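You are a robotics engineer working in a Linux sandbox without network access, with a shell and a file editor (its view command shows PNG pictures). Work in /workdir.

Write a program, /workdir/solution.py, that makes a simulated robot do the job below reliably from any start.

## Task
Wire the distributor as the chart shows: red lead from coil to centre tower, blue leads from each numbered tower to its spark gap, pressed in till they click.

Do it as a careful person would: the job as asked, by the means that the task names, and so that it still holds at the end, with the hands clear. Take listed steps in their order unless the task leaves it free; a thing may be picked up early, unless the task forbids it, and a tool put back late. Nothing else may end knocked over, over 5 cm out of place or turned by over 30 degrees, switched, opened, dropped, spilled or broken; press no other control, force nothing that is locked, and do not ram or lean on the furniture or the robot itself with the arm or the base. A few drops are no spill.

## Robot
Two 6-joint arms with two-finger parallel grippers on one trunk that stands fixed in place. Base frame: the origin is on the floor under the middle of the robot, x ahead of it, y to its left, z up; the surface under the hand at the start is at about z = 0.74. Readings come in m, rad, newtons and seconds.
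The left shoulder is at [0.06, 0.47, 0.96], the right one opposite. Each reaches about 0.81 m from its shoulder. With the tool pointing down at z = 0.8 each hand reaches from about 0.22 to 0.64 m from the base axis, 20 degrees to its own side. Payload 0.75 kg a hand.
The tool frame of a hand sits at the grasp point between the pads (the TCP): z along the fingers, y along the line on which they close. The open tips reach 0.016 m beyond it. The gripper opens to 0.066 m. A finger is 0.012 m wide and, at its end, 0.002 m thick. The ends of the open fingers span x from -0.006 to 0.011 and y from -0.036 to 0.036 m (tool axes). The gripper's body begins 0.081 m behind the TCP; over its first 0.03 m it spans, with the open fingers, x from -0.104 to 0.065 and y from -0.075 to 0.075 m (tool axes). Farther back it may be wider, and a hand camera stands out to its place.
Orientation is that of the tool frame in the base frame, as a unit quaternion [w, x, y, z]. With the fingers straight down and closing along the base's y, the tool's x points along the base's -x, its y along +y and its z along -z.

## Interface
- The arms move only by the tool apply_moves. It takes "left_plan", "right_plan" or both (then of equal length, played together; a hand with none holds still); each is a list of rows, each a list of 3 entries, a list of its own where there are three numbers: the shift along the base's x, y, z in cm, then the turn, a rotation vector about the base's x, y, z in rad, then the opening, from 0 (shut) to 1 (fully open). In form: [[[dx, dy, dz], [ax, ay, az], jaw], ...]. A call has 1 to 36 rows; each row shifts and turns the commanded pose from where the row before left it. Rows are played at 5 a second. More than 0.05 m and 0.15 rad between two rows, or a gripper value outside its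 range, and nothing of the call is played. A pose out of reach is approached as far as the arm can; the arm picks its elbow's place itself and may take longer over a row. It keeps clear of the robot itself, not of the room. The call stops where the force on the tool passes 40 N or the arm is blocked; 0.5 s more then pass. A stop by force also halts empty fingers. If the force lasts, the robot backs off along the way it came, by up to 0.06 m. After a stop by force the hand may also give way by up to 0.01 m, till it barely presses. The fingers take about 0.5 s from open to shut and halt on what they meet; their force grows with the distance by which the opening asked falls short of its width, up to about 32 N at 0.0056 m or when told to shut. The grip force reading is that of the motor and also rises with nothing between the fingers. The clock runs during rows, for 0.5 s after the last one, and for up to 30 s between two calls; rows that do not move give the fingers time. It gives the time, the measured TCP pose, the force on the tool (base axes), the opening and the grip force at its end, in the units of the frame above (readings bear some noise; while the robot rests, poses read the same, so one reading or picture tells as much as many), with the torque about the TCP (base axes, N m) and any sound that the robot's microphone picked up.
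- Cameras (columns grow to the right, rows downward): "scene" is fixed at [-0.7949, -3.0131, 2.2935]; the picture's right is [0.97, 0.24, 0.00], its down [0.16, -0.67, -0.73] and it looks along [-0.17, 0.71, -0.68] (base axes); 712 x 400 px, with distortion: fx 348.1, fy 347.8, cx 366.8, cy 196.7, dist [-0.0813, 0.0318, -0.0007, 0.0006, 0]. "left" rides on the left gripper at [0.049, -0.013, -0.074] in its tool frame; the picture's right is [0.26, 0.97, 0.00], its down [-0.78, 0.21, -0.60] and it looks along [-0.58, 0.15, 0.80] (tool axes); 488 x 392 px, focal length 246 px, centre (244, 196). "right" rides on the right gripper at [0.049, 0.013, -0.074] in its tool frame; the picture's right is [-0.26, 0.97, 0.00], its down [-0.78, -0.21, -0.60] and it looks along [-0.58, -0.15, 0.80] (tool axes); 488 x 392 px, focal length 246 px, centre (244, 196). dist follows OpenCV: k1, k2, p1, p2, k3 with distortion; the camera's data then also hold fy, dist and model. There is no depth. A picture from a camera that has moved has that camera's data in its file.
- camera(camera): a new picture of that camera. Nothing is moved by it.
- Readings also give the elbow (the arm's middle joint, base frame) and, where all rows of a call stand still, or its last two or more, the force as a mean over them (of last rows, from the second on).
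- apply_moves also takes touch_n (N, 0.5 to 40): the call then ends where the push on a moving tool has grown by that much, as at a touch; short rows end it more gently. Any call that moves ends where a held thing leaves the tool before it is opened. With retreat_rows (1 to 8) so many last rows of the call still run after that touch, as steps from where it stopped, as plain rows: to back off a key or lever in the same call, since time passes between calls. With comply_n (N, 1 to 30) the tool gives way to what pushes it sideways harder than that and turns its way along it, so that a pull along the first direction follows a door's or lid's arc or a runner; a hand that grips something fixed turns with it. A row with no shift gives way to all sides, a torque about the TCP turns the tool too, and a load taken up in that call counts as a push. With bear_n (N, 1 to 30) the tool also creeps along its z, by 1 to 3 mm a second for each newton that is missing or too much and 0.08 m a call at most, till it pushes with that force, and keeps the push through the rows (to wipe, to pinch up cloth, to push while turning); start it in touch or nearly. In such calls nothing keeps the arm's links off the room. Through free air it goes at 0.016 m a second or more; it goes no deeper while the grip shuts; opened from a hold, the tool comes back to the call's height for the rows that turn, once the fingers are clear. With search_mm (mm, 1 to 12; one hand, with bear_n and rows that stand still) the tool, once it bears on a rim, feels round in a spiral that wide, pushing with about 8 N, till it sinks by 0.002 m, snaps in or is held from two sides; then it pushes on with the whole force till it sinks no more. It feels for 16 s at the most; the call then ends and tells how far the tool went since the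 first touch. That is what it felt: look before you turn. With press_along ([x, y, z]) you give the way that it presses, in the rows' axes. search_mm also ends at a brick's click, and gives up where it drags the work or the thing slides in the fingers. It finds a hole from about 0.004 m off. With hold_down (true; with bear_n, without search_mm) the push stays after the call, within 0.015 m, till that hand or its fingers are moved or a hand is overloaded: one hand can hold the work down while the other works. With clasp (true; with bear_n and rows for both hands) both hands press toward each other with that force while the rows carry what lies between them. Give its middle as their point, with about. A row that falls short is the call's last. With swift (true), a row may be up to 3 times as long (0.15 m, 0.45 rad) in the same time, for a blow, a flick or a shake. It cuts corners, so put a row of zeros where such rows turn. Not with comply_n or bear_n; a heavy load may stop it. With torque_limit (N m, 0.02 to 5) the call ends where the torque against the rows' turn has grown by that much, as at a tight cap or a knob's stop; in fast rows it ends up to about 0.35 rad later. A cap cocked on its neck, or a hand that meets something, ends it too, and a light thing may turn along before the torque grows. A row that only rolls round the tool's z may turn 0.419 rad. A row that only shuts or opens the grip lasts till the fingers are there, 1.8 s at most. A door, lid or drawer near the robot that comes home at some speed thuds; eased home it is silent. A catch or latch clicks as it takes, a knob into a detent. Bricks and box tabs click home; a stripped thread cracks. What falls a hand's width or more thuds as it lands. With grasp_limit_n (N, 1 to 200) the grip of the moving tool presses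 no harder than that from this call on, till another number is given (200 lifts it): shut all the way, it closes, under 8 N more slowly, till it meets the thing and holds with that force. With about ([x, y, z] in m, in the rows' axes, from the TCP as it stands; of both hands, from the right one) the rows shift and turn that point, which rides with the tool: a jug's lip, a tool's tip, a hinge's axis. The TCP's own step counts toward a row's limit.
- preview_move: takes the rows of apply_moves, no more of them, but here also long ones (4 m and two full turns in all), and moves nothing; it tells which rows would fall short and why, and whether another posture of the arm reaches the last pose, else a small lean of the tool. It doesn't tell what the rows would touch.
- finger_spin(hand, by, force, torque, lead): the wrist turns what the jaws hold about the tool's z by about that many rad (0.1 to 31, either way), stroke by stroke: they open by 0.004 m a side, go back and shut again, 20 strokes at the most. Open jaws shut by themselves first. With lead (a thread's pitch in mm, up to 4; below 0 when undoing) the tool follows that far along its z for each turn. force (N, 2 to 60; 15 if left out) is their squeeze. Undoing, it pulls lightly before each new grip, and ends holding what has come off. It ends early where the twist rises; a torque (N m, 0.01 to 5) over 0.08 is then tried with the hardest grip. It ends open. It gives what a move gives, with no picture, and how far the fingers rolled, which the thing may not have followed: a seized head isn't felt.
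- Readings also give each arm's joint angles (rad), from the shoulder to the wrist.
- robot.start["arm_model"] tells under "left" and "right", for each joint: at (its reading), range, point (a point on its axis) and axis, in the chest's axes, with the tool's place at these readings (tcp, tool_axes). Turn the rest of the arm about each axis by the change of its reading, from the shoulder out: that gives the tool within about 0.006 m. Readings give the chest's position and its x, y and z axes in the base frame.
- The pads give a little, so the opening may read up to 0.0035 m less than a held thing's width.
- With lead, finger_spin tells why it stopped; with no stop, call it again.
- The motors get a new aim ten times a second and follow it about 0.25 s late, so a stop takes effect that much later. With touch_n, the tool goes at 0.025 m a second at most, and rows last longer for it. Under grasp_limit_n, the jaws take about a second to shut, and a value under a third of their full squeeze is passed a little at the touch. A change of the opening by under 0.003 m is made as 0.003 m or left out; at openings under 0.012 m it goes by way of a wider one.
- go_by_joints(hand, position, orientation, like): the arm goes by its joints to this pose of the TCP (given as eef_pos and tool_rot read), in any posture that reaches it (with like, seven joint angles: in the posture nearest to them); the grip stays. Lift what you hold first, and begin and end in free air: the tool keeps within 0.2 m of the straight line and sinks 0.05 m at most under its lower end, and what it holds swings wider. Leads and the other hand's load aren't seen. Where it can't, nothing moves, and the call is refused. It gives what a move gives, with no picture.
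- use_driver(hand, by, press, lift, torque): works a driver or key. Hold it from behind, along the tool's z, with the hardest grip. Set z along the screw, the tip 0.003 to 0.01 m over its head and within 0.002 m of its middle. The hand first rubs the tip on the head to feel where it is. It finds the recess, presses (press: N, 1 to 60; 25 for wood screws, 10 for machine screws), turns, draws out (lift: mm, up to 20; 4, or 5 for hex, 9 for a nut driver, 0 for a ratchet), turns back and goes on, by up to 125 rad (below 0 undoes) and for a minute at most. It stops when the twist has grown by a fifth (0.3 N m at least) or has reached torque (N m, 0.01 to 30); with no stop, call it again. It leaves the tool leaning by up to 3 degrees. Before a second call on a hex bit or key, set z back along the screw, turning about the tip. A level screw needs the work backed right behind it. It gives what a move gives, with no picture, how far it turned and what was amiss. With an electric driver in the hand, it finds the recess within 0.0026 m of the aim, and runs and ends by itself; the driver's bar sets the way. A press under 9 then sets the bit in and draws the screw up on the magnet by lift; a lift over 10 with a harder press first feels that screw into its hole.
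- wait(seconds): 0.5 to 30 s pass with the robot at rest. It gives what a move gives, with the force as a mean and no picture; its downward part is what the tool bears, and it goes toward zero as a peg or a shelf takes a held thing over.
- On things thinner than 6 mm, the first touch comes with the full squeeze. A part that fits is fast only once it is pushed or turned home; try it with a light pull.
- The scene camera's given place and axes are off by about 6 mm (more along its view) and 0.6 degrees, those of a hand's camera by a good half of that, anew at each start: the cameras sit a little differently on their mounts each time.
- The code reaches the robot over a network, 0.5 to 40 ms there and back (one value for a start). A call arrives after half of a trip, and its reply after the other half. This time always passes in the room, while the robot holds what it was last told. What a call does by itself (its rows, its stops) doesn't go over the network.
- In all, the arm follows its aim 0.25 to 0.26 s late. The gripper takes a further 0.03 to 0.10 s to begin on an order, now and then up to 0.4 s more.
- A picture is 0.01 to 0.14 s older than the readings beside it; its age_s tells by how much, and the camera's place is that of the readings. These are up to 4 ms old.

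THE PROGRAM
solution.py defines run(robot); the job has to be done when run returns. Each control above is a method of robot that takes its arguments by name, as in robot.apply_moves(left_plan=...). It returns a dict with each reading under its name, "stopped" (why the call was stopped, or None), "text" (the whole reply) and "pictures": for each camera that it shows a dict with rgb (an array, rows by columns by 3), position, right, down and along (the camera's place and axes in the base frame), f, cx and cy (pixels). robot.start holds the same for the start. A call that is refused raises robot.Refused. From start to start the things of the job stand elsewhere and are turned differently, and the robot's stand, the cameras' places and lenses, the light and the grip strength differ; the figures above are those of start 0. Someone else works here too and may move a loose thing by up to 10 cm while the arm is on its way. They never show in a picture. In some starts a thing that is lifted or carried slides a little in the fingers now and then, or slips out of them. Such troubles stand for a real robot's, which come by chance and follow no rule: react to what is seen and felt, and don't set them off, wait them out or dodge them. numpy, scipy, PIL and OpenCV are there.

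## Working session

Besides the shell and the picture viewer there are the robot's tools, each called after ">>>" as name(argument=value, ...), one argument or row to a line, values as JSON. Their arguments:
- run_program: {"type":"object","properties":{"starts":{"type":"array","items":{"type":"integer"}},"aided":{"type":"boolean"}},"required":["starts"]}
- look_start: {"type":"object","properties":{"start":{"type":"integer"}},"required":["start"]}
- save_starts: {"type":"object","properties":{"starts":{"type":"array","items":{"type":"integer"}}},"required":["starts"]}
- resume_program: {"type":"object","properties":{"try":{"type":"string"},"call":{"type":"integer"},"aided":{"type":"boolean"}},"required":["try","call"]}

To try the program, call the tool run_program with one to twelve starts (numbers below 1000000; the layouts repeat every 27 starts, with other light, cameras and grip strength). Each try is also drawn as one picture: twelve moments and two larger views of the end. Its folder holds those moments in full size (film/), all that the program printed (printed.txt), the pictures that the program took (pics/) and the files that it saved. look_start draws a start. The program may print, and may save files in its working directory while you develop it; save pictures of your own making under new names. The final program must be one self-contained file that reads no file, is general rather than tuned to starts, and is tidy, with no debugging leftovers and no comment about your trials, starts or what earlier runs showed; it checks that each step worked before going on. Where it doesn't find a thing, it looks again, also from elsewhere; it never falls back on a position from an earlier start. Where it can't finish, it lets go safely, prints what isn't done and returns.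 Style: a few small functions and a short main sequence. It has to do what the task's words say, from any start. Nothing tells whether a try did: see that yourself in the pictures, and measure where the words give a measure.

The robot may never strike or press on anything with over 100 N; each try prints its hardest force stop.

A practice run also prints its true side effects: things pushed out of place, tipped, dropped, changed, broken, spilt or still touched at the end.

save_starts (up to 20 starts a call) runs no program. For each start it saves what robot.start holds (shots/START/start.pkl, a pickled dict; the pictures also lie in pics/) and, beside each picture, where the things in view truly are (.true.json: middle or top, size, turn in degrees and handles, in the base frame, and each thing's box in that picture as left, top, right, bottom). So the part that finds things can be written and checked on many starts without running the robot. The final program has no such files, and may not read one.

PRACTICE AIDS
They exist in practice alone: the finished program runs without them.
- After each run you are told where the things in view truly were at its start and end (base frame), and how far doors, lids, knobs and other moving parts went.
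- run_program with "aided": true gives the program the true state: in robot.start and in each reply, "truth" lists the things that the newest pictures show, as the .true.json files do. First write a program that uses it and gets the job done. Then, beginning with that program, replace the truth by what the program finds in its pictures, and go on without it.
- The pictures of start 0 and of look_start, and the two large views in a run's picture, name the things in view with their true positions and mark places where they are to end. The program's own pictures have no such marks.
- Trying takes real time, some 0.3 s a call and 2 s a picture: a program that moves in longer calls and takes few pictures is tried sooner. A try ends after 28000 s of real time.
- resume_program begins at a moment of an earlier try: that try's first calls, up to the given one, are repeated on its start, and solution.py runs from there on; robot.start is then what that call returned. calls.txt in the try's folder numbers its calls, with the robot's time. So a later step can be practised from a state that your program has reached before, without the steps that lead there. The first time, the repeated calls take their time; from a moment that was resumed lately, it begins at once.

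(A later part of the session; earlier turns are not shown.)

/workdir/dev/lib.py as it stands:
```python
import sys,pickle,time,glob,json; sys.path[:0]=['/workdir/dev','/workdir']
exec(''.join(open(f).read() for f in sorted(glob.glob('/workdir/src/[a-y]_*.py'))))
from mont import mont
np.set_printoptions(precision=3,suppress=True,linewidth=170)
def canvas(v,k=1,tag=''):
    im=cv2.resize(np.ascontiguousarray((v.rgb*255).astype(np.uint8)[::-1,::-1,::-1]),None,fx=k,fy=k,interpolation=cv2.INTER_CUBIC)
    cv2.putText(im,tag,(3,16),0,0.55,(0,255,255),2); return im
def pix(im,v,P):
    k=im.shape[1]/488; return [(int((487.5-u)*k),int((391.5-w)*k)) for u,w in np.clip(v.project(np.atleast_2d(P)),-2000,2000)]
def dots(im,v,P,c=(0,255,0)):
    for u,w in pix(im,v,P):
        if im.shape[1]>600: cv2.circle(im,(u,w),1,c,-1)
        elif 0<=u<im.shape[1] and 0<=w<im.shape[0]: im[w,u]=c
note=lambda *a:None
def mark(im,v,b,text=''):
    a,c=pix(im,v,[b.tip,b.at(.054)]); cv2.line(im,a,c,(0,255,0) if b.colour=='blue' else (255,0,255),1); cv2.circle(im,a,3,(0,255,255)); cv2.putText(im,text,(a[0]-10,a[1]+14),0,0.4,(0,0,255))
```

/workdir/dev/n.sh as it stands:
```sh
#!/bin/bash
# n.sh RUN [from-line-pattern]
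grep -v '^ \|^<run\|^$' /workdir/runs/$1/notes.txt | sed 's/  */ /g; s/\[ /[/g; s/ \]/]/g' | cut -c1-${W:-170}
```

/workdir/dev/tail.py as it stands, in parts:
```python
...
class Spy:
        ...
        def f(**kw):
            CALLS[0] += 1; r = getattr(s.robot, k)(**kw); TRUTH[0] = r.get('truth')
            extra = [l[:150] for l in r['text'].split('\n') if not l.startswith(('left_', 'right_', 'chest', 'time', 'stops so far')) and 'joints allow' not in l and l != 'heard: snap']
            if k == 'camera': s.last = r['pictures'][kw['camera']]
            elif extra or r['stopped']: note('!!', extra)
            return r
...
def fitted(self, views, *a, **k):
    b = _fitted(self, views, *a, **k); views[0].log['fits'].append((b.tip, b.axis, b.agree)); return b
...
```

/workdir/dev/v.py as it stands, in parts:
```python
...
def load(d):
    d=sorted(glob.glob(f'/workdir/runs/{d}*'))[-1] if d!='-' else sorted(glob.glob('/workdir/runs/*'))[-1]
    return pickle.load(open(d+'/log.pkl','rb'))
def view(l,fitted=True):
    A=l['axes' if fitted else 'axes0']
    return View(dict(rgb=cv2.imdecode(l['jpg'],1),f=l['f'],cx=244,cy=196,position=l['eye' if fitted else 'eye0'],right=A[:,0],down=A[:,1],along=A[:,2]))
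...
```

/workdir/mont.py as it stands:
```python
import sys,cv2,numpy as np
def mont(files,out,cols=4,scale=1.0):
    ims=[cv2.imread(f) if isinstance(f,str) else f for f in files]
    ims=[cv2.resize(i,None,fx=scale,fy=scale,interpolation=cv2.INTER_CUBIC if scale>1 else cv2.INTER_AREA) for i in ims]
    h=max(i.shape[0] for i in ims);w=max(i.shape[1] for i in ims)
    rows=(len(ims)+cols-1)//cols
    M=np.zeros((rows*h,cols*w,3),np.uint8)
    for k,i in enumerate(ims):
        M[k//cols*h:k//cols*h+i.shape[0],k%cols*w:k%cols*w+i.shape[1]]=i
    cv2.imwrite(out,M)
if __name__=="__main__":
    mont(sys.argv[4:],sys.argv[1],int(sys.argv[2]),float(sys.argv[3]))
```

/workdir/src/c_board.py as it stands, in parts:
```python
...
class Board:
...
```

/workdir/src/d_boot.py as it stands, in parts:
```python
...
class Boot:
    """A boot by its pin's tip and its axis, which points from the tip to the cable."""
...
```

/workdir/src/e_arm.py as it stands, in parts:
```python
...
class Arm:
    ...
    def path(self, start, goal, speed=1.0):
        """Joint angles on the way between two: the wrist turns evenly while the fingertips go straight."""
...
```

>>> run_program(
  starts=[4,5,11,7,15,17],
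)

```text
start 4: the program ran to its end; ended at 1103 s after 629 calls; force stops 0; side effects: none; picture: runs/022_start4/film.png
truly, at the start (base frame, m): red ignition lead middle [0.457, 0.191, 0.744]; lead boot middle [0.349, 0.186, 0.748], turned -75.0 degrees; lead boot middle [0.361, 0.143, 0.748], turned -75.0 degrees; blue ignition lead middle [0.467, 0.293, 0.744]; lead boot middle [0.343, 0.302, 0.748], turned -84.0 degrees; lead boot middle [0.347, 0.258, 0.748], turned -84.0 degrees; blue ignition lead middle [0.488, -0.337, 0.744]; lead boot middle [0.381, -0.276, 0.748], turned -110.0 degrees; lead boot middle [0.366, -0.317, 0.748], turned -110.0 degrees; blue ignition lead middle [0.484, -0.426, 0.744]; lead boot middle [0.367, -0.384, 0.748], turned -100.0 degrees; lead boot middle [0.36, -0.427, 0.748], turned -100.0 degrees; blue ignition lead middle [0.557, -0.509, 0.744]; lead boot middle [0.436, -0.48, 0.748], turned -93.0 degrees; lead boot middle [0.434, -0.524, 0.748], turned -93.0 degrees
truly, at the end (base frame, m): red ignition lead middle [0.538, -0.004, 1.0]; lead boot middle [0.53, -0.049, 0.901], turned -177.0 degrees; blue ignition lead middle [0.466, -0.038, 0.974]; lead boot middle [0.554, -0.026, 0.895], turned -86.0 degrees; blue ignition lead middle [0.437, -0.058, 0.974]; lead boot middle [0.418, -0.088, 0.831], turned -68.0 degrees; blue ignition lead middle [0.468, -0.113, 0.975]; lead boot middle [0.418, -0.141, 0.831], turned -15.0 degrees; blue ignition lead middle [0.445, -0.142, 0.971]; lead boot middle [0.418, -0.194, 0.831], turned -70.0 degrees
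no loose boot can be made out; trying again
the loose boot is no longer where it hung; trying again
no loose boot can be made out; trying again
no loose boot can be made out; trying again
no loose boot can be made out; trying again
no loose boot can be made out; trying again
All five leads are in.

start 5: the program ran to its end; ended at 1025 s after 640 calls; force stops 0; side effects: none; picture: runs/022_start5/film.png
truly, at the start (base frame, m): red ignition lead middle [0.4, 0.277, 0.744]; lead boot middle [0.292, 0.272, 0.748], turned -76.0 degrees; lead boot middle [0.303, 0.23, 0.748], turned -76.0 degrees; blue ignition lead middle [0.433, 0.44, 0.744]; lead boot middle [0.311, 0.416, 0.748], turned -69.0 degrees; lead boot middle [0.327, 0.375, 0.748], turned -69.0 degrees; blue ignition lead middle [0.454, -0.184, 0.744]; lead boot middle [0.333, -0.154, 0.748], turned -94.0 degrees; lead boot middle [0.33, -0.197, 0.748], turned -94.0 degrees; blue ignition lead middle [0.476, -0.314, 0.744]; lead boot middle [0.361, -0.267, 0.748], turned -102.0 degrees; lead boot middle [0.352, -0.31, 0.748], turned -102.0 degrees; blue ignition lead middle [0.441, -0.377, 0.744]; lead boot middle [0.319, -0.352, 0.748], turned -91.0 degrees; lead boot middle [0.318, -0.396, 0.748], turned -91.0 degrees
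truly, at the end (base frame, m): red ignition lead middle [0.533, 0.101, 1.001]; lead boot middle [0.531, 0.051, 0.901], turned -179.0 degrees; blue ignition lead middle [0.466, 0.064, 0.974]; lead boot middle [0.554, 0.074, 0.895], turned -72.0 degrees; blue ignition lead middle [0.437, 0.043, 0.975]; blue ignition lead middle [0.467, -0.011, 0.976]; blue ignition lead middle [0.445, -0.042, 0.971]
no loose boot can be made out; trying again
the loose boot is no longer where it hung; trying again
no loose boot can be made out; trying again
no loose boot can be made out; trying again
no loose boot can be made out; trying again
All five leads are in.

start 11: the program ran to its end; ended at 923 s after 646 calls; force stops 1, the hardest at 40 N; side effects: none; picture: runs/022_start11/film.png
truly, at the start (base frame, m): red ignition lead middle [0.376, 0.285, 0.744]; lead boot middle [0.282, 0.267, 0.748], turned -80.0 degrees; lead boot middle [0.287, 0.225, 0.748], turned -79.0 degrees; blue ignition lead middle [0.388, 0.413, 0.744]; lead boot middle [0.265, 0.428, 0.748], turned -87.0 degrees; lead boot middle [0.267, 0.384, 0.748], turned -87.0 degrees; blue ignition lead middle [0.421, -0.104, 0.745]; lead boot middle [0.294, -0.105, 0.748], turned -67.0 degrees; lead boot middle [0.311, -0.146, 0.748], turned -67.0 degrees; blue ignition lead middle [0.387, -0.291, 0.744]; lead boot middle [0.282, -0.225, 0.748], turned -112.0 degrees; lead boot middle [0.265, -0.266, 0.748], turned -112.0 degrees; blue ignition lead middle [0.482, -0.42, 0.744]; lead boot middle [0.37, -0.368, 0.748], turned -105.0 degrees; lead boot middle [0.359, -0.41, 0.748], turned -105.0 degrees; wiring chart middle [0.682, -0.029, 0.873], turned -82.0 degrees
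truly, at the end (base frame, m): red ignition lead middle [0.501, 0.153, 0.992]; lead boot middle [0.48, 0.205, 0.898], turned -170.0 degrees; lead boot middle [0.48, 0.101, 0.901], turned 160.0 degrees; blue ignition lead middle [0.415, 0.114, 0.974]; lead boot middle [0.503, 0.124, 0.896], turned -70.0 degrees
the loose boot is no longer where it hung; trying again
the right arm did not get through its move (stopped in row 18 (right hand): the force on the tool passed its limit at 40 N (the readings are from after the stop); the commanded pose is now the measured one); trying again
All five leads are in.

start 7: the program ran to its end; ended at 578 s after 256 calls; force stops 0; side effects: none; picture: runs/022_start7/film.png
truly, at the start (base frame, m): red ignition lead middle [0.325, 0.287, 0.747]; lead boot middle [0.26, 0.26, 0.748], turned -108.0 degrees; lead boot middle [0.285, 0.2, 0.748], turned -99.0 degrees; blue ignition lead middle [0.508, 0.418, 0.744]; lead boot middle [0.384, 0.431, 0.748], turned -86.0 degrees; lead boot middle [0.387, 0.388, 0.748], turned -86.0 degrees; blue ignition lead middle [0.409, -0.151, 0.744]; lead boot middle [0.29, -0.116, 0.748], turned -96.0 degrees; lead boot middle [0.285, -0.16, 0.748], turned -96.0 degrees; blue ignition lead middle [0.381, -0.254, 0.744]; lead boot middle [0.266, -0.207, 0.748], turned -102.0 degrees; lead boot middle [0.257, -0.25, 0.748], turned -102.0 degrees; blue ignition lead middle [0.401, -0.438, 0.744]; lead boot middle [0.305, -0.36, 0.748], turned -119.0 degrees; lead boot middle [0.284, -0.398, 0.748], turned -119.0 degrees
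truly, at the end (base frame, m): red ignition lead middle [0.476, 0.251, 0.884]; lead boot middle [0.48, 0.205, 0.898], turned -97.0 degrees; lead boot middle [0.517, 0.204, 0.812], turned -90.0 degrees; blue ignition lead middle [0.508, 0.418, 0.744]; lead boot middle [0.384, 0.431, 0.748], turned -86.0 degrees; lead boot middle [0.387, 0.388, 0.748], turned -86.0 degrees; blue ignition lead middle [0.409, -0.151, 0.744]; lead boot middle [0.29, -0.116, 0.748], turned -96.0 degrees; lead boot middle [0.285, -0.16, 0.748], turned -96.0 degrees; blue ignition lead middle [0.381, -0.254, 0.744]; lead boot middle [0.266, -0.207, 0.748], turned -102.0 degrees; lead boot middle [0.257, -0.25, 0.748], turned -102.0 degrees; blue ignition lead middle [0.401, -0.438, 0.744]; lead boot middle [0.305, -0.36, 0.748], turned -119.0 degrees; lead boot middle [0.284, -0.398, 0.748], turned -119.0 degrees
the loose boot is no longer where it hung; trying again
the left arm did not get through its move (stopped in row 4 (left hand): the arm was blocked; the commanded pose is now the measured one); trying again
the loose boot is no longer where it hung; trying again
there is no boot between the fingers; trying again
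no loose boot can be made out; trying again
no loose boot can be made out; trying again
there is no room for the fingers at the loose boot; trying again
no loose boot can be made out; trying again
Stopped: too many mishaps
Not wired: centre tower, tower 1, tower 2, tower 3, tower 4, gap 1, gap 2, gap 3, gap 4

start 15: the program ran to its end; ended at 461 s after 293 calls; force stops 22, the hardest at 50 N; side effects: wj lead is still touched; picture: runs/022_start15/film.png
truly, at the start (base frame, m): red ignition lead middle [0.374, 0.221, 0.758]; lead boot middle [0.282, 0.273, 0.748], turned -109.0 degrees; lead boot middle [0.268, 0.231, 0.748], turned -109.0 degrees; blue ignition lead middle [0.43, 0.429, 0.744]; lead boot middle [0.31, 0.461, 0.748], turned -95.0 degrees; lead boot middle [0.306, 0.417, 0.748], turned -95.0 degrees; blue ignition lead middle [0.423, -0.125, 0.744]; lead boot middle [0.297, -0.141, 0.748], turned -59.0 degrees; lead boot middle [0.319, -0.178, 0.748], turned -59.0 degrees; blue ignition lead middle [0.523, -0.215, 0.744]; lead boot middle [0.399, -0.206, 0.748], turned -84.0 degrees; lead boot middle [0.404, -0.25, 0.748], turned -84.0 degrees; blue ignition lead middle [0.375, -0.34, 0.744]; lead boot middle [0.273, -0.27, 0.748], turned -115.0 degrees; lead boot middle [0.254, -0.31, 0.748], turned -115.0 degrees; wiring chart middle [0.689, 0.138, 0.873], turned -89.0 degrees
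truly, at the end (base frame, m): red ignition lead middle [0.504, 0.177, 0.986]; lead boot middle [0.479, 0.206, 0.9], turned -180.0 degrees; lead boot middle [0.481, 0.1, 0.901], turned -173.0 degrees; blue ignition lead middle [0.414, 0.116, 0.975]; lead boot middle [0.503, 0.124, 0.895], turned -116.0 degrees; lead boot middle [0.368, 0.115, 0.831], turned -111.0 degrees; blue ignition lead middle [0.423, -0.125, 0.744]; lead boot middle [0.297, -0.141, 0.748], turned -59.0 degrees; lead boot middle [0.319, -0.178, 0.748], turned -59.0 degrees; blue ignition lead middle [0.523, -0.215, 0.744]; lead boot middle [0.399, -0.206, 0.748], turned -84.0 degrees; lead boot middle [0.404, -0.25, 0.748], turned -84.0 degrees; blue ignition lead middle [0.375, -0.34, 0.744]; lead boot middle [0.273, -0.27, 0.748], turned -115.0 degrees; lead boot middle [0.254, -0.31, 0.748], turned -115.0 degrees; wiring chart middle [0.689, 0.138, 0.873], turned -89.0 degrees
the left arm did not get through its move (stopped in row 27 (left hand): the force on the tool passed its limit at 44 N (the readings are from after the stop); the commanded pose is now the measured one); trying again
the left arm did not get through its move (stopped in row 4 (left hand): the force on the tool passed its limit at 40 N (the readings are from after the stop); the commanded pose is now the measured one); trying again
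the left arm did not get through its move (stopped in row 5 (left hand): the force on the tool passed its limit at 50 N (the readings are from after the stop); the commanded pose is now the measured one); trying again
the left arm did not get through its move (stopped in row 4 (left hand): the force on the tool passed its limit at 47 N (the readings are from after the stop); the commanded pose is now the measured one); trying again
the left arm did not get through its move (stopped in row 5 (left hand): the force on the tool passed its limit at 45 N (the readings are from after the stop); the commanded pose is now the measured one); trying again
the left arm did not get through its move (stopped in row 4 (left hand): the force on the tool passed its limit at 42 N (the readings are from after the stop); the commanded pose is now the measured one); trying again
the left arm did not get through its move (stopped in row 4 (left hand): the force on the tool passed its limit at 44 N (the readings are from after the stop); the commanded pose is now the measured one); trying again
the left arm did not get through its move (stopped in row 5 (left hand): the force on the tool passed its limit at 42 N (the readings are from after the stop); the commanded pose is now the measured one); trying again
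Stopped: too many mishaps
Not wired: tower 2, tower 3, tower 4, gap 2, gap 3, gap 4

start 17: the program ran to its end; ended at 867 s after 577 calls; force stops 1, the hardest at 56 N; side effects: none; picture: runs/022_start17/film.png
truly, at the start (base frame, m): red ignition lead middle [0.35, 0.196, 0.744]; lead boot middle [0.245, 0.216, 0.748], turned -89.0 degrees; lead boot middle [0.244, 0.172, 0.748], turned -89.0 degrees; blue ignition lead middle [0.485, 0.312, 0.744]; lead boot middle [0.36, 0.314, 0.748], turned -81.0 degrees; lead boot middle [0.368, 0.27, 0.748], turned -81.0 degrees; blue ignition lead middle [0.409, -0.216, 0.744]; lead boot middle [0.282, -0.212, 0.748], turned -73.0 degrees; lead boot middle [0.296, -0.254, 0.748], turned -73.0 degrees; blue ignition lead middle [0.384, -0.336, 0.744]; lead boot middle [0.264, -0.306, 0.748], turned -94.0 degrees; lead boot middle [0.261, -0.35, 0.748], turned -94.0 degrees; blue ignition lead middle [0.386, -0.488, 0.744]; lead boot middle [0.28, -0.425, 0.748], turned -111.0 degrees; lead boot middle [0.264, -0.466, 0.748], turned -111.0 degrees; wiring chart middle [0.704, 0.07, 0.873], turned -87.0 degrees
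truly, at the end (base frame, m): red ignition lead middle [0.485, 0.048, 1.0]; lead boot middle [0.48, 0.105, 0.898], turned -169.0 degrees; lead boot middle [0.48, 0.001, 0.901], turned -177.0 degrees; blue ignition lead middle [0.406, 0.007, 0.949]; lead boot middle [0.503, 0.024, 0.895], turned -122.0 degrees; lead boot middle [0.368, 0.015, 0.831], turned -135.0 degrees; blue ignition lead middle [0.427, 0.007, 0.997]; lead boot middle [0.421, 0.007, 0.861], turned -16.0 degrees; lead boot middle [0.456, 0.024, 0.895], turned -20.0 degrees; blue ignition lead middle [0.384, -0.336, 0.744]; lead boot middle [0.264, -0.306, 0.748], turned -94.0 degrees; lead boot middle [0.261, -0.35, 0.748], turned -94.0 degrees; blue ignition lead middle [0.386, -0.488, 0.744]; lead boot middle [0.28, -0.425, 0.748], turned -111.0 degrees; lead boot middle [0.264, -0.466, 0.748], turned -111.0 degrees
the right arm did not get through its move (stopped in row 9 (right hand): the force on the tool passed its limit at 56 N (the readings are from after the stop); the commanded pose is now the measured one); trying again
the loose boot is no longer where it hung; trying again
the loose boot is no longer where it hung; trying again
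something is in the right hand's way; trying again
something is in the right hand's way; trying again
the pin did not find the gap 2; trying again
something is in the right hand's way; trying again
the loose boot is no longer where it hung; trying again
Stopped: too many mishaps
Not wired: tower 3, tower 4, gap 2, gap 3, gap 4
```

```bash
cd /workdir && W=230 dev/n.sh 022_start4 | grep -v 'off \|slack\|lowered\|heading\|press' | head -90
```

```text
c30 p8 ===== 0 first 41.60
c36 p11 ((red [0.349 0.187] 15 0.97 0.00 -1) (red [0.361 0.144] 15 0.95 0.00 1))
c36 p11 chosen [0.349 0.187 0.747] 38.00
c45 p14 held [1.6 -0.2 11.1] [-0.788 0.005 -0.616] 15.20
c51 p16 side 0.09 0.36
c78 p21 ===== 0 centre tower 136.20
c81 p22 loose (([98. 97. 72.] [0.25 0.31 0.92] red 0.00 0.57) ([-97. 82. 139.] [-0.03 0.78 -0.62] blue 0.17 0.53) ([-44. 32. 113.] [-0.02 0.81 -0.58] blue 0.17 0.29))
c83 p23 loose (([78. 140. 86.] [0.26 -0.06 0.96] red 0.00 0.71) ([22. 103. 145.] [-0.44 0.53 -0.72] blue 0.22 0.28))
c86 p24 loose (([6. 105. 124.] [-0.18 -0.05 0.98] red 0.84 0.75) ([-6. 156. 195.] [-0.71 -0.33 -0.62] red 0.40 0.43) ([37. 75. 116.] [-0.47 -0.58 0.67] red 0.28 0.30) ([13. 167. 116.] [-0.14 0.1 -0.99] blue 0.25 0.28))
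c86 p24 take -14.75 0.16 38.00 9.43
c89 p25 refound [6. 107. 124.] [-0.19 -0.02 0.98] (0.81 0.79)
c89 p25 take -14.75 0.18 38.00 10.41
c91 p26 refound [6. 107. 124.] [-0.19 -0.01 0.98] (0.81 0.71)
c94 p27 refound [6. 107. 124.] [-0.18 -0.01 0.98] (0.82 0.81)
c97 p28 held [0.8 -0.1 5.4] [-0.789 -0.001 -0.614] 16.10
c97 p28 way 2 0.79
c126 p35 ===== 1 first 220.00
c132 p38 ((blue [0.343 0.301] 6 0.98 0.00 -1) (blue [0.348 0.258] 6 0.93 0.00 1))
c132 p38 chosen [0.348 0.258 0.747] 38.00
c142 p41 held [-0.4 -0.1 11.4] [-0.779 0.013 -0.627] 15.20
c148 p43 side 1.00 0.00
c175 p48 ===== 1 tower 1 286.10
c177 p49 loose (([-53. 6. 131.] [-0.34 0.15 -0.93] blue 0.74 0.53) ([-41. 80. 38.] [0.14 0.18 0.97] blue 0.80 0.52) ([-11. -9. 85.] [0.51 0.86 0.05] red 0.23 0.52) ([22. 8. 142.] [-0.36 0.21 -0.91] red 0.61 0.42) ([-21. -23. 122.]
c177 p49 take -55.62 0.07 38.00 8.59
c181 p50 refound [-43. 81. 39.] [0.07 0.19 0.98] (0.80 0.83)
c181 p50 take -61.66 0.13 38.00 10.46
c183 p51 refound [-45. 82. 39.] [0.08 0.19 0.98] (0.58 0.83)
c185 p52 refound [-43. 82. 38.] [0.06 0.2 0.98] (0.51 0.80)
c188 p53 held [1.3 -0. 6.5] [-0.788 0.029 -0.614] 15.20
c188 p53 way 2 -0.34
c216 p59 ===== 2 first 70.10
c222 p62 ((blue [0.434 -0.523] -3 0.99 0.00 1) (blue [0.36 -0.427] -9 0.98 0.00 1) (blue [0.368 -0.384] -10 0.97 0.00 -1) (blue [0.366 -0.319] -19 0.97 0.00 1) (blue [0.437 -0.48] -3 0.96 0.00 -1) (blue [0.381 -0.277] -19 0.96 0.0
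c222 p62 chosen [0.366 -0.319 0.747] 38.00
c233 p65 held [0.8 -0.7 14.] [-0.792 -0.016 -0.61] 14.90
c239 p67 side 0.01 0.00
c269 p74 ===== 2 gap 2 431.10
c271 p75 loose (([-64. 1. 116.] [-0.11 0.1 0.99] blue 0.57 0.84) ([10. -41. 90.] [-0.61 0.53 0.59] red 0.11 0.66) ([-8. 56. 190.] [-0.91 0.26 -0.32] blue 0.33 0.31) ([-2. 82. 180.] [0.79 -0.3 0.53] red 0.39 0.30) ([-69. 101. 151.]
c271 p75 take 78.10 -0.07 38.00 14.83
c273 p76 refound [-61. 9. 110.] [-0.1 0.14 0.99] (0.56 0.62)
c273 p76 take 84.16 -0.13 38.00 8.02
c275 p77 refound [-59. 11. 108.] [-0.07 0.12 0.99] (0.71 0.73)
c277 p78 refound [-59. 12. 107.] [-0.07 0.13 0.99] (0.74 0.77)
c280 p79 held [0.6 -0.7 7.3] [-0.79 0.031 -0.613] 15.50
c314 p84 ===== 3 first 500.20
c320 p87 ((blue [0.36 -0.427] -9 0.98 0.00 1) (blue [0.367 -0.384] -10 0.98 0.00 -1) (blue [0.436 -0.478] -3 0.95 0.00 -1) (blue [0.434 -0.524] -4 0.95 0.00 1))
c320 p87 chosen [0.367 -0.384 0.747] 38.00
c331 p90 held [-2.8 -0.7 9.6] [-0.78 0.003 -0.626] 14.90
c337 p92 side 0.00 1.00
c361 p96 ===== 3 tower 3 562.80
c363 p97 loose (([-5. -148. 83.] [-0.59 -0.13 -0.8] blue 0.20 0.65) ([49. -113. 93.] [1. -0.02 0.03] blue 0.30 0.63) ([-101. -127. 102.] [0.75 0.11 0.65] blue 0.14 0.61) ([25. -111. 58.] [-0.46 -0.18 -0.87] blue 0.11 0.60) ([3. -1
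c365 p98 loose (([57. -103. 109.] [-0.27 0.07 0.96] red 0.19 0.85) ([45. -97. 103.] [0.02 0.2 0.98] red 0.13 0.78) ([-63. -26. 105.] [0.47 0.38 0.79] blue 0.32 0.77) ([-105. -49. 101.] [0.33 0.21 0.92] blue 0.37 0.73) ([64. -55. 3
c367 p99 loose (([24. -38. 73.] [-0.55 0.66 0.51] red 0.24 0.80) ([14. -52. 46.] [-0.62 0.6 -0.5] blue 0.39 0.63) ([31. -64. 43.] [-0.65 0.45 -0.61] blue 0.31 0.59) ([-24. -82. 78.] [-0.58 0.34 -0.74] blue 0.20 0.51) ([17. -52. 92
c369 p100 loose (([35. -83. 110.] [0.02 0.44 0.9] red 0.25 0.69) ([23. -22. 69.] [-0.75 0.22 0.62] blue 0.37 0.61) ([6. -83. 109.] [-0.47 0.48 0.74] red 0.17 0.52) ([48. -81. 115.] [0.01 0.36 0.93] blue 0.14 0.43) ([51. -51. 102.]
c371 p101 loose (([-60. -26. 109.] [0.13 -0.41 -0.9] blue 0.48 0.56) ([36. -73. 128.] [-0.51 0.13 0.85] blue 0.17 0.49) ([43. -77. 120.] [-0.58 -0.05 0.82] blue 0.12 0.37) ([30. -17. 5.] [0.58 0.11 -0.8] blue 0.00 0.36) ([-15. -47
c371 p101 way 2 0.21
c374 p102 loose (([25. -54. 80.] [-0.4 0.53 -0.75] blue 0.37 0.40) ([-31. -68. 87.] [-0.28 0.49 -0.83] blue 0.18 0.32))
c374 p102 OOPS no loose boot can be made out second_end/find_loose
c383 p102 ===== 3 tower 3 616.50
c385 p103 loose (([-4. -154. 88.] [-0.58 -0.09 -0.81] blue 0.24 0.66) ([46. -124. 101.] [0.97 -0.16 -0.16] blue 0.28 0.63) ([-1. -171. 87.] [-0.63 -0.17 -0.76] blue 0.06 0.61) ([48. -107. 92.] [0.22 0.18 0.96] blue 0.22 0.59) ([-1
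c387 p104 loose (([50. -81. 104.] [-0.54 -0.08 0.84] red 0.17 0.81) ([-106. -48. 100.] [0.26 0.37 0.89] blue 0.30 0.74) ([61. -96. 55.] [-0.27 -0.38 -0.88] blue 0.19 0.72) ([167. -51. 40.] [-0.35 -0.38 -0.86] blue 0.00 0.71) ([-60
c389 p105 loose (([14. -49. 76.] [-0.6 0.66 0.46] red 0.30 0.80) ([4. -82. 55.] [-0.68 0.45 -0.58] blue 0.33 0.58) ([14. -51. 47.] [-0.6 0.54 -0.59] blue 0.36 0.57) ([1. -62. 76.] [-0.56 0.37 -0.74] blue 0.21 0.46) ([17. -81. 56.]
c391 p106 loose (([30. -103. 119.] [0.95 0.14 0.29] blue 0.31 0.62) ([26. -15. 30.] [-0.86 -0.16 -0.49] blue 0.18 0.49) ([31. -80. 97.] [-0.34 0.18 0.92] red 0.34 0.44) ([29. -93. 113.] [0.41 0.15 0.9] blue 0.16 0.37) ([26. -104. 
c393 p107 loose (([37. -75. 130.] [-0.33 0.28 0.9] blue 0.16 0.53) ([-54. -32. 114.] [0.15 -0.42 -0.89] blue 0.50 0.52) ([35. -33. 67.] [0.72 0.34 -0.61] blue 0.09 0.38) ([39. -44. 89.] [-0.44 -0.17 0.88] blue 0.28 0.32))
c393 p107 take 122.01 -0.44 22.00 -4.34
c396 p108 OOPS the loose boot is no longer where it hung second_end/take_loose
c405 p108 ===== 3 tower 3 674.50
c407 p109 loose (([13. -100. 62.] [-0.98 0.11 -0.17] blue 0.21 0.66) ([40. -128. 100.] [0.98 -0.08 -0.18] blue 0.13 0.63) ([-102. -117. 91.] [0.87 0.03 0.5] blue 0.18 0.62) ([56. -87. 44.] [0.39 -0.34 -0.86] blue 0.18 0.58) ([-1. 
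c409 p110 loose (([53. -110. 107.] [-0.05 0.24 0.97] red 0.09 0.85) ([-100. -54. 102.] [0.35 0.24 0.91] blue 0.31 0.80) ([-60. -33. 106.] [0.48 0.35 0.8] blue 0.37 0.75) ([57. -155. 72.] [0.16 -0.21 -0.97] blue 0.07 0.70) ([68. -2
c411 p111 loose (([15. -46. 77.] [-0.54 0.76 0.36] red 0.27 0.81) ([35. -56. 41.] [-0.72 0.54 -0.44] blue 0.31 0.62) ([-25. -84. 78.] [-0.53 0.38 -0.76] blue 0.20 0.52) ([15. -49. 46.] [-0.52 0.61 -0.6] blue 0.34 0.51) ([15. -81. 
c413 p112 loose (([44. -66. 90.] [-0.31 0.48 0.82] red 0.20 0.73) ([7. -80. 107.] [-0.45 0.57 0.69] red 0.13 0.62) ([28. -13. 29.] [-0.9 -0.18 -0.41] blue 0.18 0.49) ([41. -84. 117.] [-0.32 0.47 0.82] red 0.15 0.42) ([37. -61. 81.
c415 p113 loose (([-47. -40. 115.] [0.2 -0.42 -0.89] blue 0.39 0.56) ([31. -63. 117.] [-0.45 0.14 0.88] blue 0.13 0.50) ([16. 22. -74.] [0.68 0.33 -0.66] blue 0.00 0.38) ([38. -60. 103.] [-0.62 -0.17 0.77] blue 0.20 0.37) ([35. -1
c415 p113 way 2 -0.83
c418 p114 loose (([34. -55. 74.] [-0.36 0.39 -0.85] blue 0.38 0.39) ([-27. -66. 86.] [-0.32 0.52 -0.79] blue 0.17 0.36))
c418 p114 OOPS no loose boot can be made out second_end/find_loose
c427 p114 ===== 3 tower 3 731.70
c429 p115 loose (([17. -65. 46.] [-0.99 -0.11 -0.09] blue 0.19 0.66) ([58. -96. 90.] [0.99 0.13 -0.1] blue 0.32 0.63) ([-112. -98. 93.] [0.86 -0.11 0.5] blue 0.20 0.59) ([31. -130. 59.] [-0.13 -0.13 -0.98] blue 0.15 0.59) ([15. -4
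c431 p116 loose (([53. -97. 102.] [-0.55 0.06 0.84] red 0.14 0.82) ([-106. -47. 101.] [0.37 0.28 0.88] blue 0.35 0.79) ([62. -78. 49.] [-0.26 -0.32 -0.91] blue 0.15 0.71) ([-117. -18. 63.] [0.85 0.37 0.38] red 0.37 0.71) ([59. -18
c433 p117 loose (([2. -56. 85.] [-0.75 0.63 0.22] red 0.37 0.79) ([28. -65. 45.] [-0.63 0.52 -0.58] blue 0.25 0.68) ([7. -58. 51.] [-0.51 0.22 -0.83] blue 0.14 0.63) ([-40. -116. 86.] [-0.67 0.49 -0.55] blue 0.21 0.40) ([4. -88. 5
c435 p118 loose (([-1. -91. 117.] [-0.59 0.51 0.62] blue 0.24 0.63) ([35. -86. 112.] [-0.06 0.33 0.94] red 0.17 0.59) ([28. -111. 127.] [0.92 0.2 0.33] blue 0.21 0.44) ([44. 21. -12.] [-0.71 -0.27 -0.66] blue 0.00 0.41) ([25. -90.
c437 p119 loose (([36. -73. 129.] [-0.41 0.14 0.9] blue 0.12 0.49) ([-59. -28. 110.] [0.12 -0.4 -0.91] blue 0.48 0.49) ([61. -116. 114.] [0.39 -0.22 -0.89] blue 0.05 0.37) ([37. -57. 100.] [-0.61 -0.16 0.78] blue 0.17 0.37) ([35. 
c437 p119 way 2 0.22
c440 p120 loose (([34. -55. 74.] [-0.37 0.4 -0.84] blue 0.35 0.39) ([-17. -64. 85.] [-0.3 0.56 -0.77] blue 0.23 0.37))
c440 p120 OOPS no loose boot can be made out second_end/find_loose
c449 p120 ===== 3 tower 3 789.50
c451 p121 loose (([-96. -129. 100.] [0.87 -0.27 0.41] blue 0.18 0.67) ([16. -90. 58.] [-0.99 0.08 -0.14] blue 0.25 0.66) ([54. -100. 95.] [0.94 -0.25 -0.22] blue 0.30 0.63) ([27. -146. 69.] [0.22 -0.26 -0.94] blue 0.08 0.59) ([14.
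c453 p122 loose (([-37. -134. 117.] [0.25 0.33 0.91] blue 0.31 0.83) ([58. -111. 107.] [-0.24 0.12 0.96] red 0.09 0.82) ([45. -89. 102.] [0.06 0.22 0.97] red 0.13 0.78) ([69. -20. 29.] [-0.2 -0.3 -0.93] blue 0.24 0.71) ([60. -190.
c455 p123 loose (([-3. -57. 85.] [-0.62 0.76 0.21] red 0.40 0.82) ([11. -74. 51.] [-0.63 0.55 -0.56] blue 0.26 0.70) ([32. -41. 40.] [-0.52 0.32 -0.79] blue 0.32 0.65) ([15. -81. 57.] [-0.42 0.15 -0.9] blue 0.23 0.42) ([1. -56. 60
c457 p124 loose (([-4. -95. 122.] [-0.61 0.54 0.58] blue 0.28 0.63) ([33. -84. 106.] [0.02 0.32 0.95] red 0.23 0.61) ([39. -88. 116.] [-0.24 0.47 0.85] red 0.14 0.46) ([14. -55. 62.] [-0.61 -0.37 -0.7] blue 0.15 0.41) ([69. -21. 2
c459 p125 loose (([35. -71. 126.] [-0.53 0.15 0.84] blue 0.14 0.49) ([-62. -25. 107.] [0.22 -0.48 -0.85] blue 0.48 0.43) ([15. 40. -103.] [0.7 0.38 -0.61] blue 0.00 0.37) ([43. -79. 122.] [-0.63 0.03 0.77] blue 0.16 0.34) ([57. -1
c462 p126 loose (([31. -56. 76.] [-0.16 0.39 -0.9] blue 0.43 0.41) ([-27. -72. 84.] [-0.33 0.28 -0.9] blue 0.30 0.33))
```

```bash
cd /workdir && python dev/v.py 022_start4 22-24,97-102 3 1
```

```text
(no output)
```

View /workdir/pics/a.png

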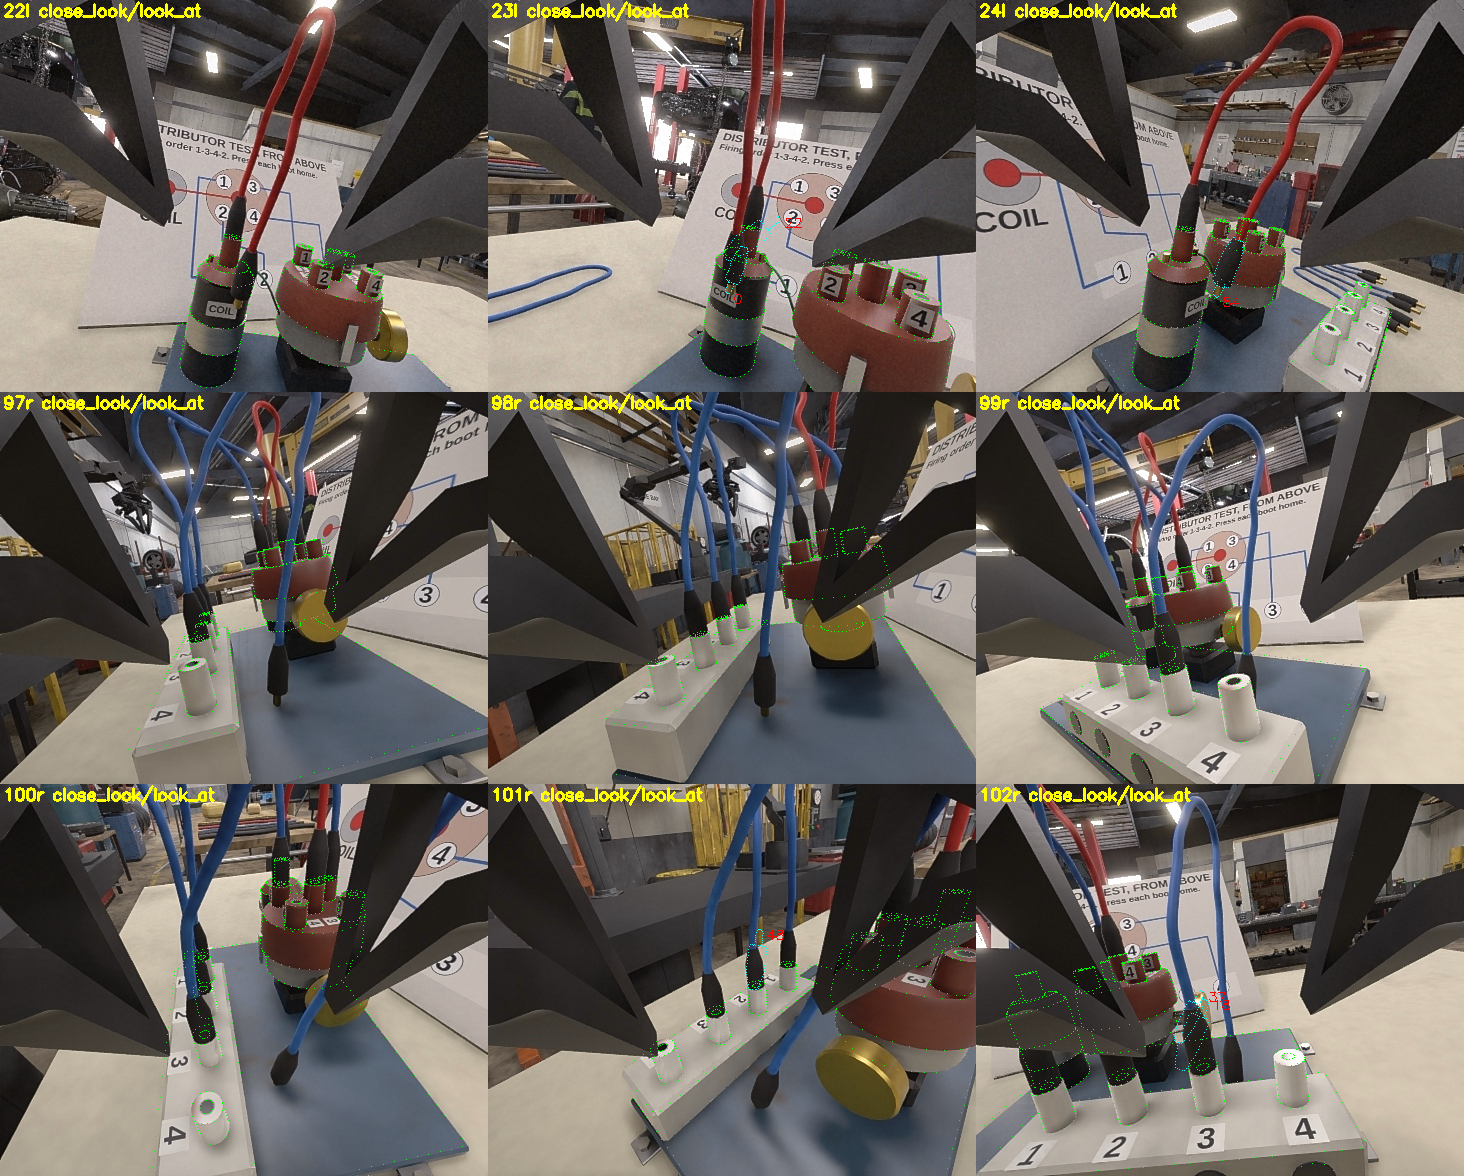

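```bash
cd /workdir; for s in 15 17 11; do echo "#### $s"; W=150 dev/n.sh 022_start$s | grep -B5 -m3 'OOPS' | grep -v 'slack\|lowered\|loose (' ; done; echo; grep -h ' side ' runs/022_*/notes.txt | awk '{printf "%s/%s ", $4, $5}'; echo; grep -h hooked runs/022_*/notes.txt | wc -l
```

```text
#### 15
c196 p52 refound [-42. 81. 38.] [0.05 0.18 0.98] (0.72 0.76)
c198 p53 refound [-42. 80. 39.] [0.03 0.21 0.98] (0.52 0.72)
c201 p54 held [-0.3 1.1 6.9] [-0.791 0.029 -0.611] 15.50
c201 p54 way 2 -0.68
c202 p54 !! (stopped in row 27 (left hand): the force on the tool passed its limit at 44 N (the readings are from after the stop); the commanded pose 
c202 p54 OOPS the left arm did not get through its move (stopped in row 27 (left hand): the force on the tool passed its lim second_end/plug/travel/fo
--
c244 p68 off [0.4 -0.4 -4.2] [0.4 0.] 101 0.74
c254 p68 press 15/2 16/5 17/6 20/7 23/3 25/7 26/11 28/7* 32/5*
c255 p69 off [-0. -0. -14.4] [0.1 -1.4] 83 0.50
c258 p69 hooked [23.4 -25. -8.2]
c259 p69 !! (stopped in row 4 (left hand): the force on the tool passed its limit at 40 N (the readings are from after the stop); the commanded pose i
c259 p69 OOPS the left arm did not get through its move (stopped in row 4 (left hand): the force on the tool passed its limi withdraw/go/move/follow/c
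c262 p69 !! (stopped in row 5 (left hand): the force on the tool passed its limit at 40 N (the readings are from after the stop); the commanded pose i
c263 p69 !! (stopped in row 5 (left hand): the force on the tool passed its limit at 45 N (the readings are from after the stop); the commanded pose i
c264 p69 !! (stopped in row 5 (left hand): the force on the tool passed its limit at 50 N (the readings are from after the stop); the commanded pose i
c264 p69 OOPS the left arm did not get through its move (stopped in row 5 (left hand): the force on the tool passed its limi park/travel/follow/comman
#### 17
c317 p93 take -5.60 0.21 38.00 2.70
c320 p94 refound [-5. 34. 128.] [-0.22 -0.04 0.97] (0.68 0.66)
c323 p95 refound [-4. 34. 128.] [-0.22 -0.04 0.97] (0.67 0.65)
c326 p96 held [-0.2 -3.7 5.7] [-0.787 -0.014 -0.617] 15.00
c327 p96 !! (stopped in row 9 (right hand): the force on the tool passed its limit at 56 N (the readings are from after the stop); the commanded pose 
c327 p96 OOPS the right arm did not get through its move (stopped in row 9 (right hand): the force on the tool passed its li second_end/plug/travel/fo
c338 p96 ===== 2 gap 2 498.40
c340 p97 take 61.52 -0.29 38.00 -2.50
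c342 p98 OOPS the loose boot is no longer where it hung second_end/take_loose
c351 p98 ===== 2 gap 2 520.90
c353 p99 take 19.97 -0.04 38.00 -2.50
c355 p100 OOPS the loose boot is no longer where it hung second_end/take_loose
#### 11
c548 p157 take 143.47 -0.29 38.00 6.56
c551 p158 refound [-41. -136. 76.] [0.01 0.5 0.87] (0.52 0.97)
c551 p158 take 135.38 -0.37 38.00 2.39
c553 p159 refound [-50. -123. 66.] [-0.12 0.49 0.86] (0.57 0.80)
c555 p160 OOPS the loose boot is no longer where it hung second_end/take_loose
--
c568 p162 take 139.09 -0.52 38.00 1.79
c570 p163 refound [-30. -155. 31.] [-0.23 0.55 0.8] (0.52 0.75)
c575 p164 refound [-30. -157. 30.] [-0.31 0.47 0.82] (0.82)
c580 p165 held [9.7 -2.1 7.5] [-0.79 0.064 -0.609] 15.20
c581 p165 !! (stopped in row 18 (right hand): the force on the tool passed its limit at 40 N (the readings are from after the stop); the commanded pos
c581 p165 OOPS the right arm did not get through its move (stopped in row 18 (right hand): the force on the tool passed its l second_end/plug/travel/f

0.00/0.00 0.52/0.03 0.74/0.00 0.00/1.00 0.00/0.00 0.04/0.08 0.22/0.01 0.08/0.41 1.00/0.03 0.00/0.00 0.09/0.36 1.00/0.00 0.01/0.00 0.00/1.00 0.00/0.00 0.07/0.42 0.04/0.00 0.45/0.24 0.00/0.90 0.11/1.00 1.00/0.00 
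2
```

```bash
cd /workdir && W=170 dev/n.sh 022_start17 | awk '/===== 2 first/,/c327 p96 OOPS/' | grep -v 'slack\|lowered\| off ' | cut -c1-230; python dev/v.py 022_start17 72-77,90-97 5 0.62; cp pics/a.png pics/b.png;  python dev/v.py 022_start15 52-56,62,68,69 4 0.7
```

```text
c254 p74 ===== 2 first 75.10
c260 p77 ((blue [0.302 -0.252] 19 0.97 0.00 1) (blue [0.273 -0.468] -20 0.92 0.00 1) (blue [0.285 -0.212] 19 0.92 0.00 -1) (blue [0.289 -0.42] -20 0.91 0.00 -1) (blue [0.
c260 p77 chosen [0.302 -0.252 0.747] 38.00
c271 p80 held [-1.8 -3.4 16.2] [-0.791 0.011 -0.611] 15.00
c277 p82 side 0.00 0.00
c282 p83 heading 71.52 0.00
c307 p90 press 4/7 4/3 6/6 10/1 12/6 14/7 17/7 20/7* 22/5*
c312 p91 ===== 2 gap 2 449.00
c314 p92 loose (([-2. 39. 125.] [-0.17 0.03 0.98] blue 0.58 0.75) ([16. -38. 84.] [-0.77 0.48 0.43] red 0.13 0.55) ([-25. 75. 195.] [0.77 -0.37 -0.53] blue 0.37 0.51) ([2
c314 p92 take -16.85 0.17 38.00 1.91
c317 p93 refound [-5. 34. 128.] [-0.21 -0.05 0.98] (0.69)
c317 p93 take -5.60 0.21 38.00 2.70
c320 p94 refound [-5. 34. 128.] [-0.22 -0.04 0.97] (0.68 0.66)
c323 p95 refound [-4. 34. 128.] [-0.22 -0.04 0.97] (0.67 0.65)
c326 p96 held [-0.2 -3.7 5.7] [-0.787 -0.014 -0.617] 15.00
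c327 p96 !! (stopped in row 9 (right hand): the force on the tool passed its limit at 56 N (the readings are from after the stop); the commanded pose is now the me)
c327 p96 OOPS the right arm did not get through its move (stopped in row 9 (right hand): the force on the tool passed its li second_end/plug/travel/follow/command
```

View /workdir/pics/b.png

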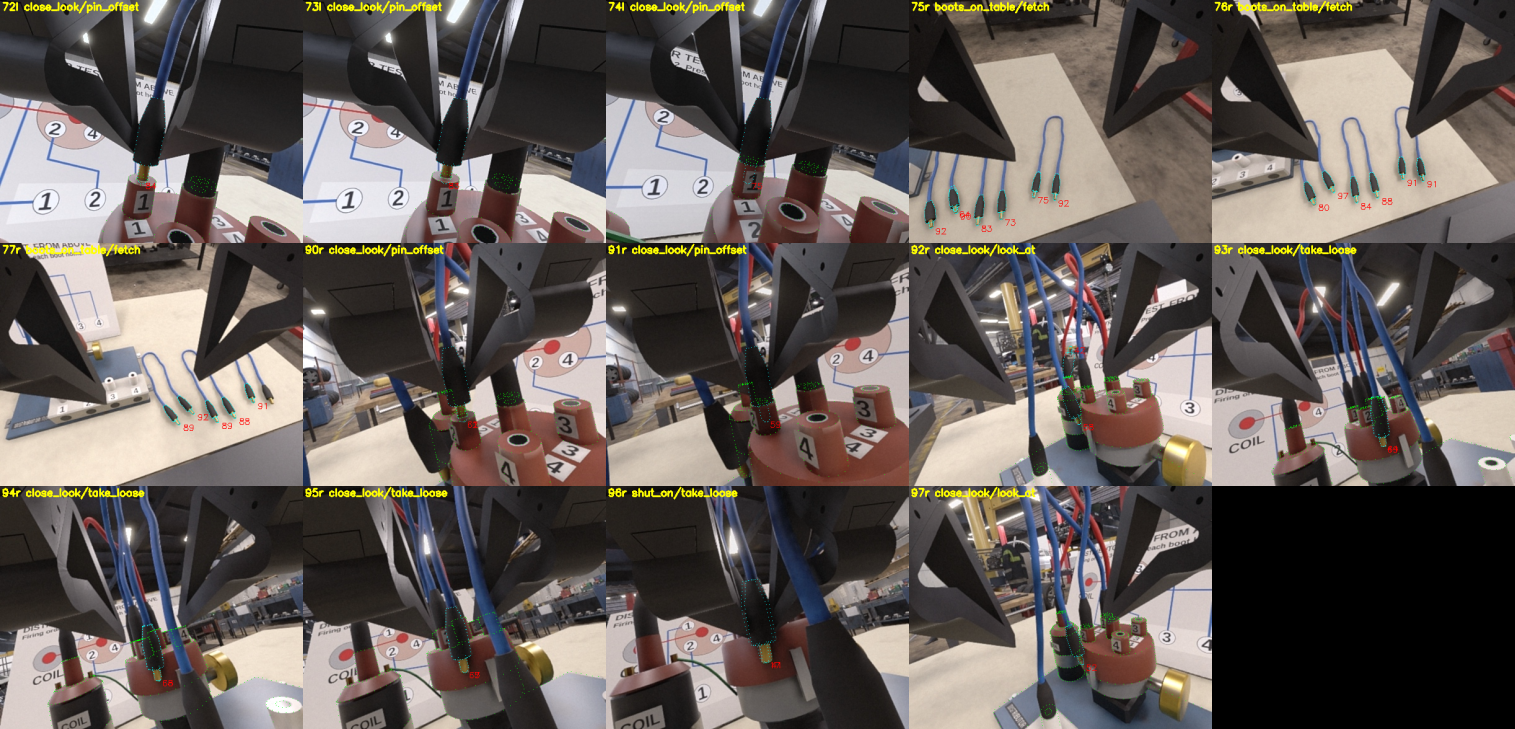

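View /workdir/pics/a.png

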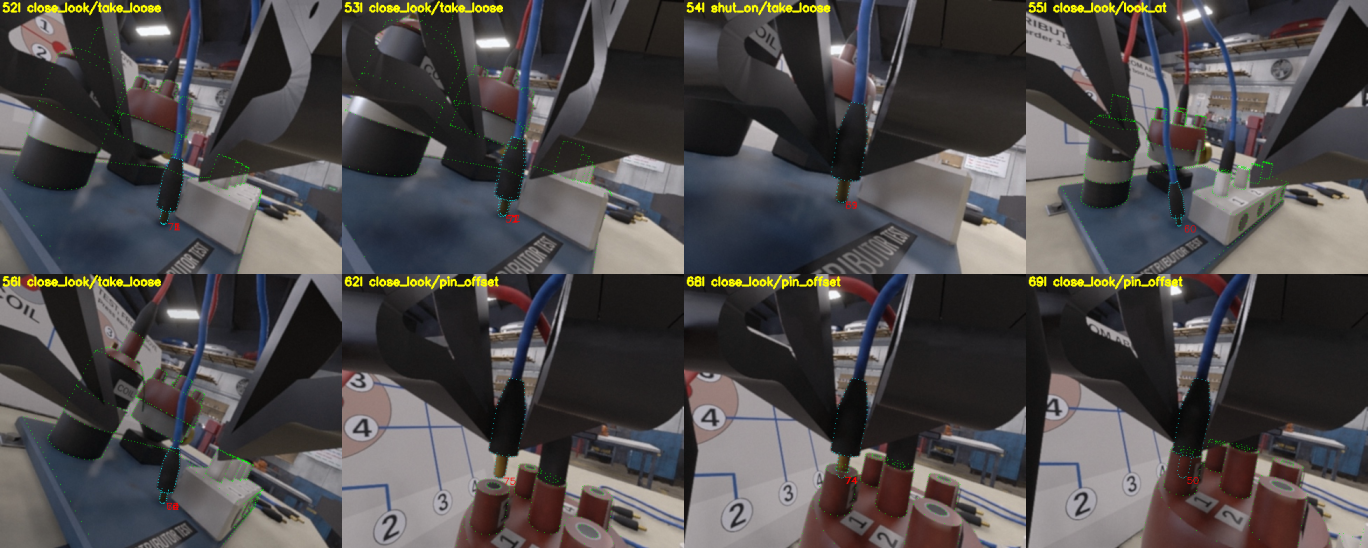

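```bash
cd /workdir && cp -r src src_old5 && cat dev/lib.py && cat > dev/ds.py <<'EOF'
# dataset of views of hanging boots
from v import *
out=[]
for d in sorted(glob.glob('/workdir/runs/02[0-9]_*')):
    if not os.path.exists(d+'/log.pkl'): continue
    log=pickle.load(open(d+'/log.pkl','rb')); truth=None
    for i in range(len(log)-1,-1,-1):
        l=log[i]; t=l['tag']
        if t.startswith('shut_on/take_loose') and log[i-1]['fits']:
            truth=max(log[i-1]['fits'],key=lambda f:f[2])
        elif 'look_at' in t and truth is not None:
            v=view(l); v.board=Board(*l['board']); b=Boot(truth[0],truth[1]); f=b.fitted([v],lambda x:np.r_[(x.tip-b.tip)/.004,(x.axis-b.axis)/.1])
            if f.agree>.5: out.append(dict(l=l,tip=f.tip,axis=f.axis,agree=f.agree,name=os.path.basename(d)+f':{i}'))
        elif 'take_loose' not in t: truth=None
pickle.dump(out,open('/workdir/dev/loose.pkl','wb')); print(len(out))
EOF
cd dev && python ds.py
```

```text
import sys,pickle,time,glob,json; sys.path[:0]=['/workdir/dev','/workdir']
exec(''.join(open(f).read() for f in sorted(glob.glob('/workdir/src/[a-y]_*.py'))))
from mont import mont
np.set_printoptions(precision=3,suppress=True,linewidth=170)
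def canvas(v,k=1,tag=''):
    im=cv2.resize(np.ascontiguousarray((v.rgb*255).astype(np.uint8)[::-1,::-1,::-1]),None,fx=k,fy=k,interpolation=cv2.INTER_CUBIC)
    cv2.putText(im,tag,(3,16),0,0.55,(0,255,255),2); return im
def pix(im,v,P):
    k=im.shape[1]/488; return [(int((487.5-u)*k),int((391.5-w)*k)) for u,w in np.clip(v.project(np.atleast_2d(P)),-2000,2000)]
def dots(im,v,P,c=(0,255,0)):
    for u,w in pix(im,v,P):
        if im.shape[1]>600: cv2.circle(im,(u,w),1,c,-1)
        elif 0<=u<im.shape[1] and 0<=w<im.shape[0]: im[w,u]=c
note=lambda *a:None
def mark(im,v,b,text=''):
    a,c=pix(im,v,[b.tip,b.at(.054)]); cv2.line(im,a,c,(0,255,0) if b.colour=='blue' else (255,0,255),1); cv2.circle(im,a,3,(0,255,255)); cv2.putText(im,text,(a[0]-10,a[1]+14),0,0.4,(0,0,255))Traceback (most recent call last):
  File "/workdir/dev/ds.py", line 5, in <module>
    if not os.path.exists(d+'/log.pkl'): continue
           ^^
NameError: name 'os' is not defined. Did you forget to import 'os'?
```

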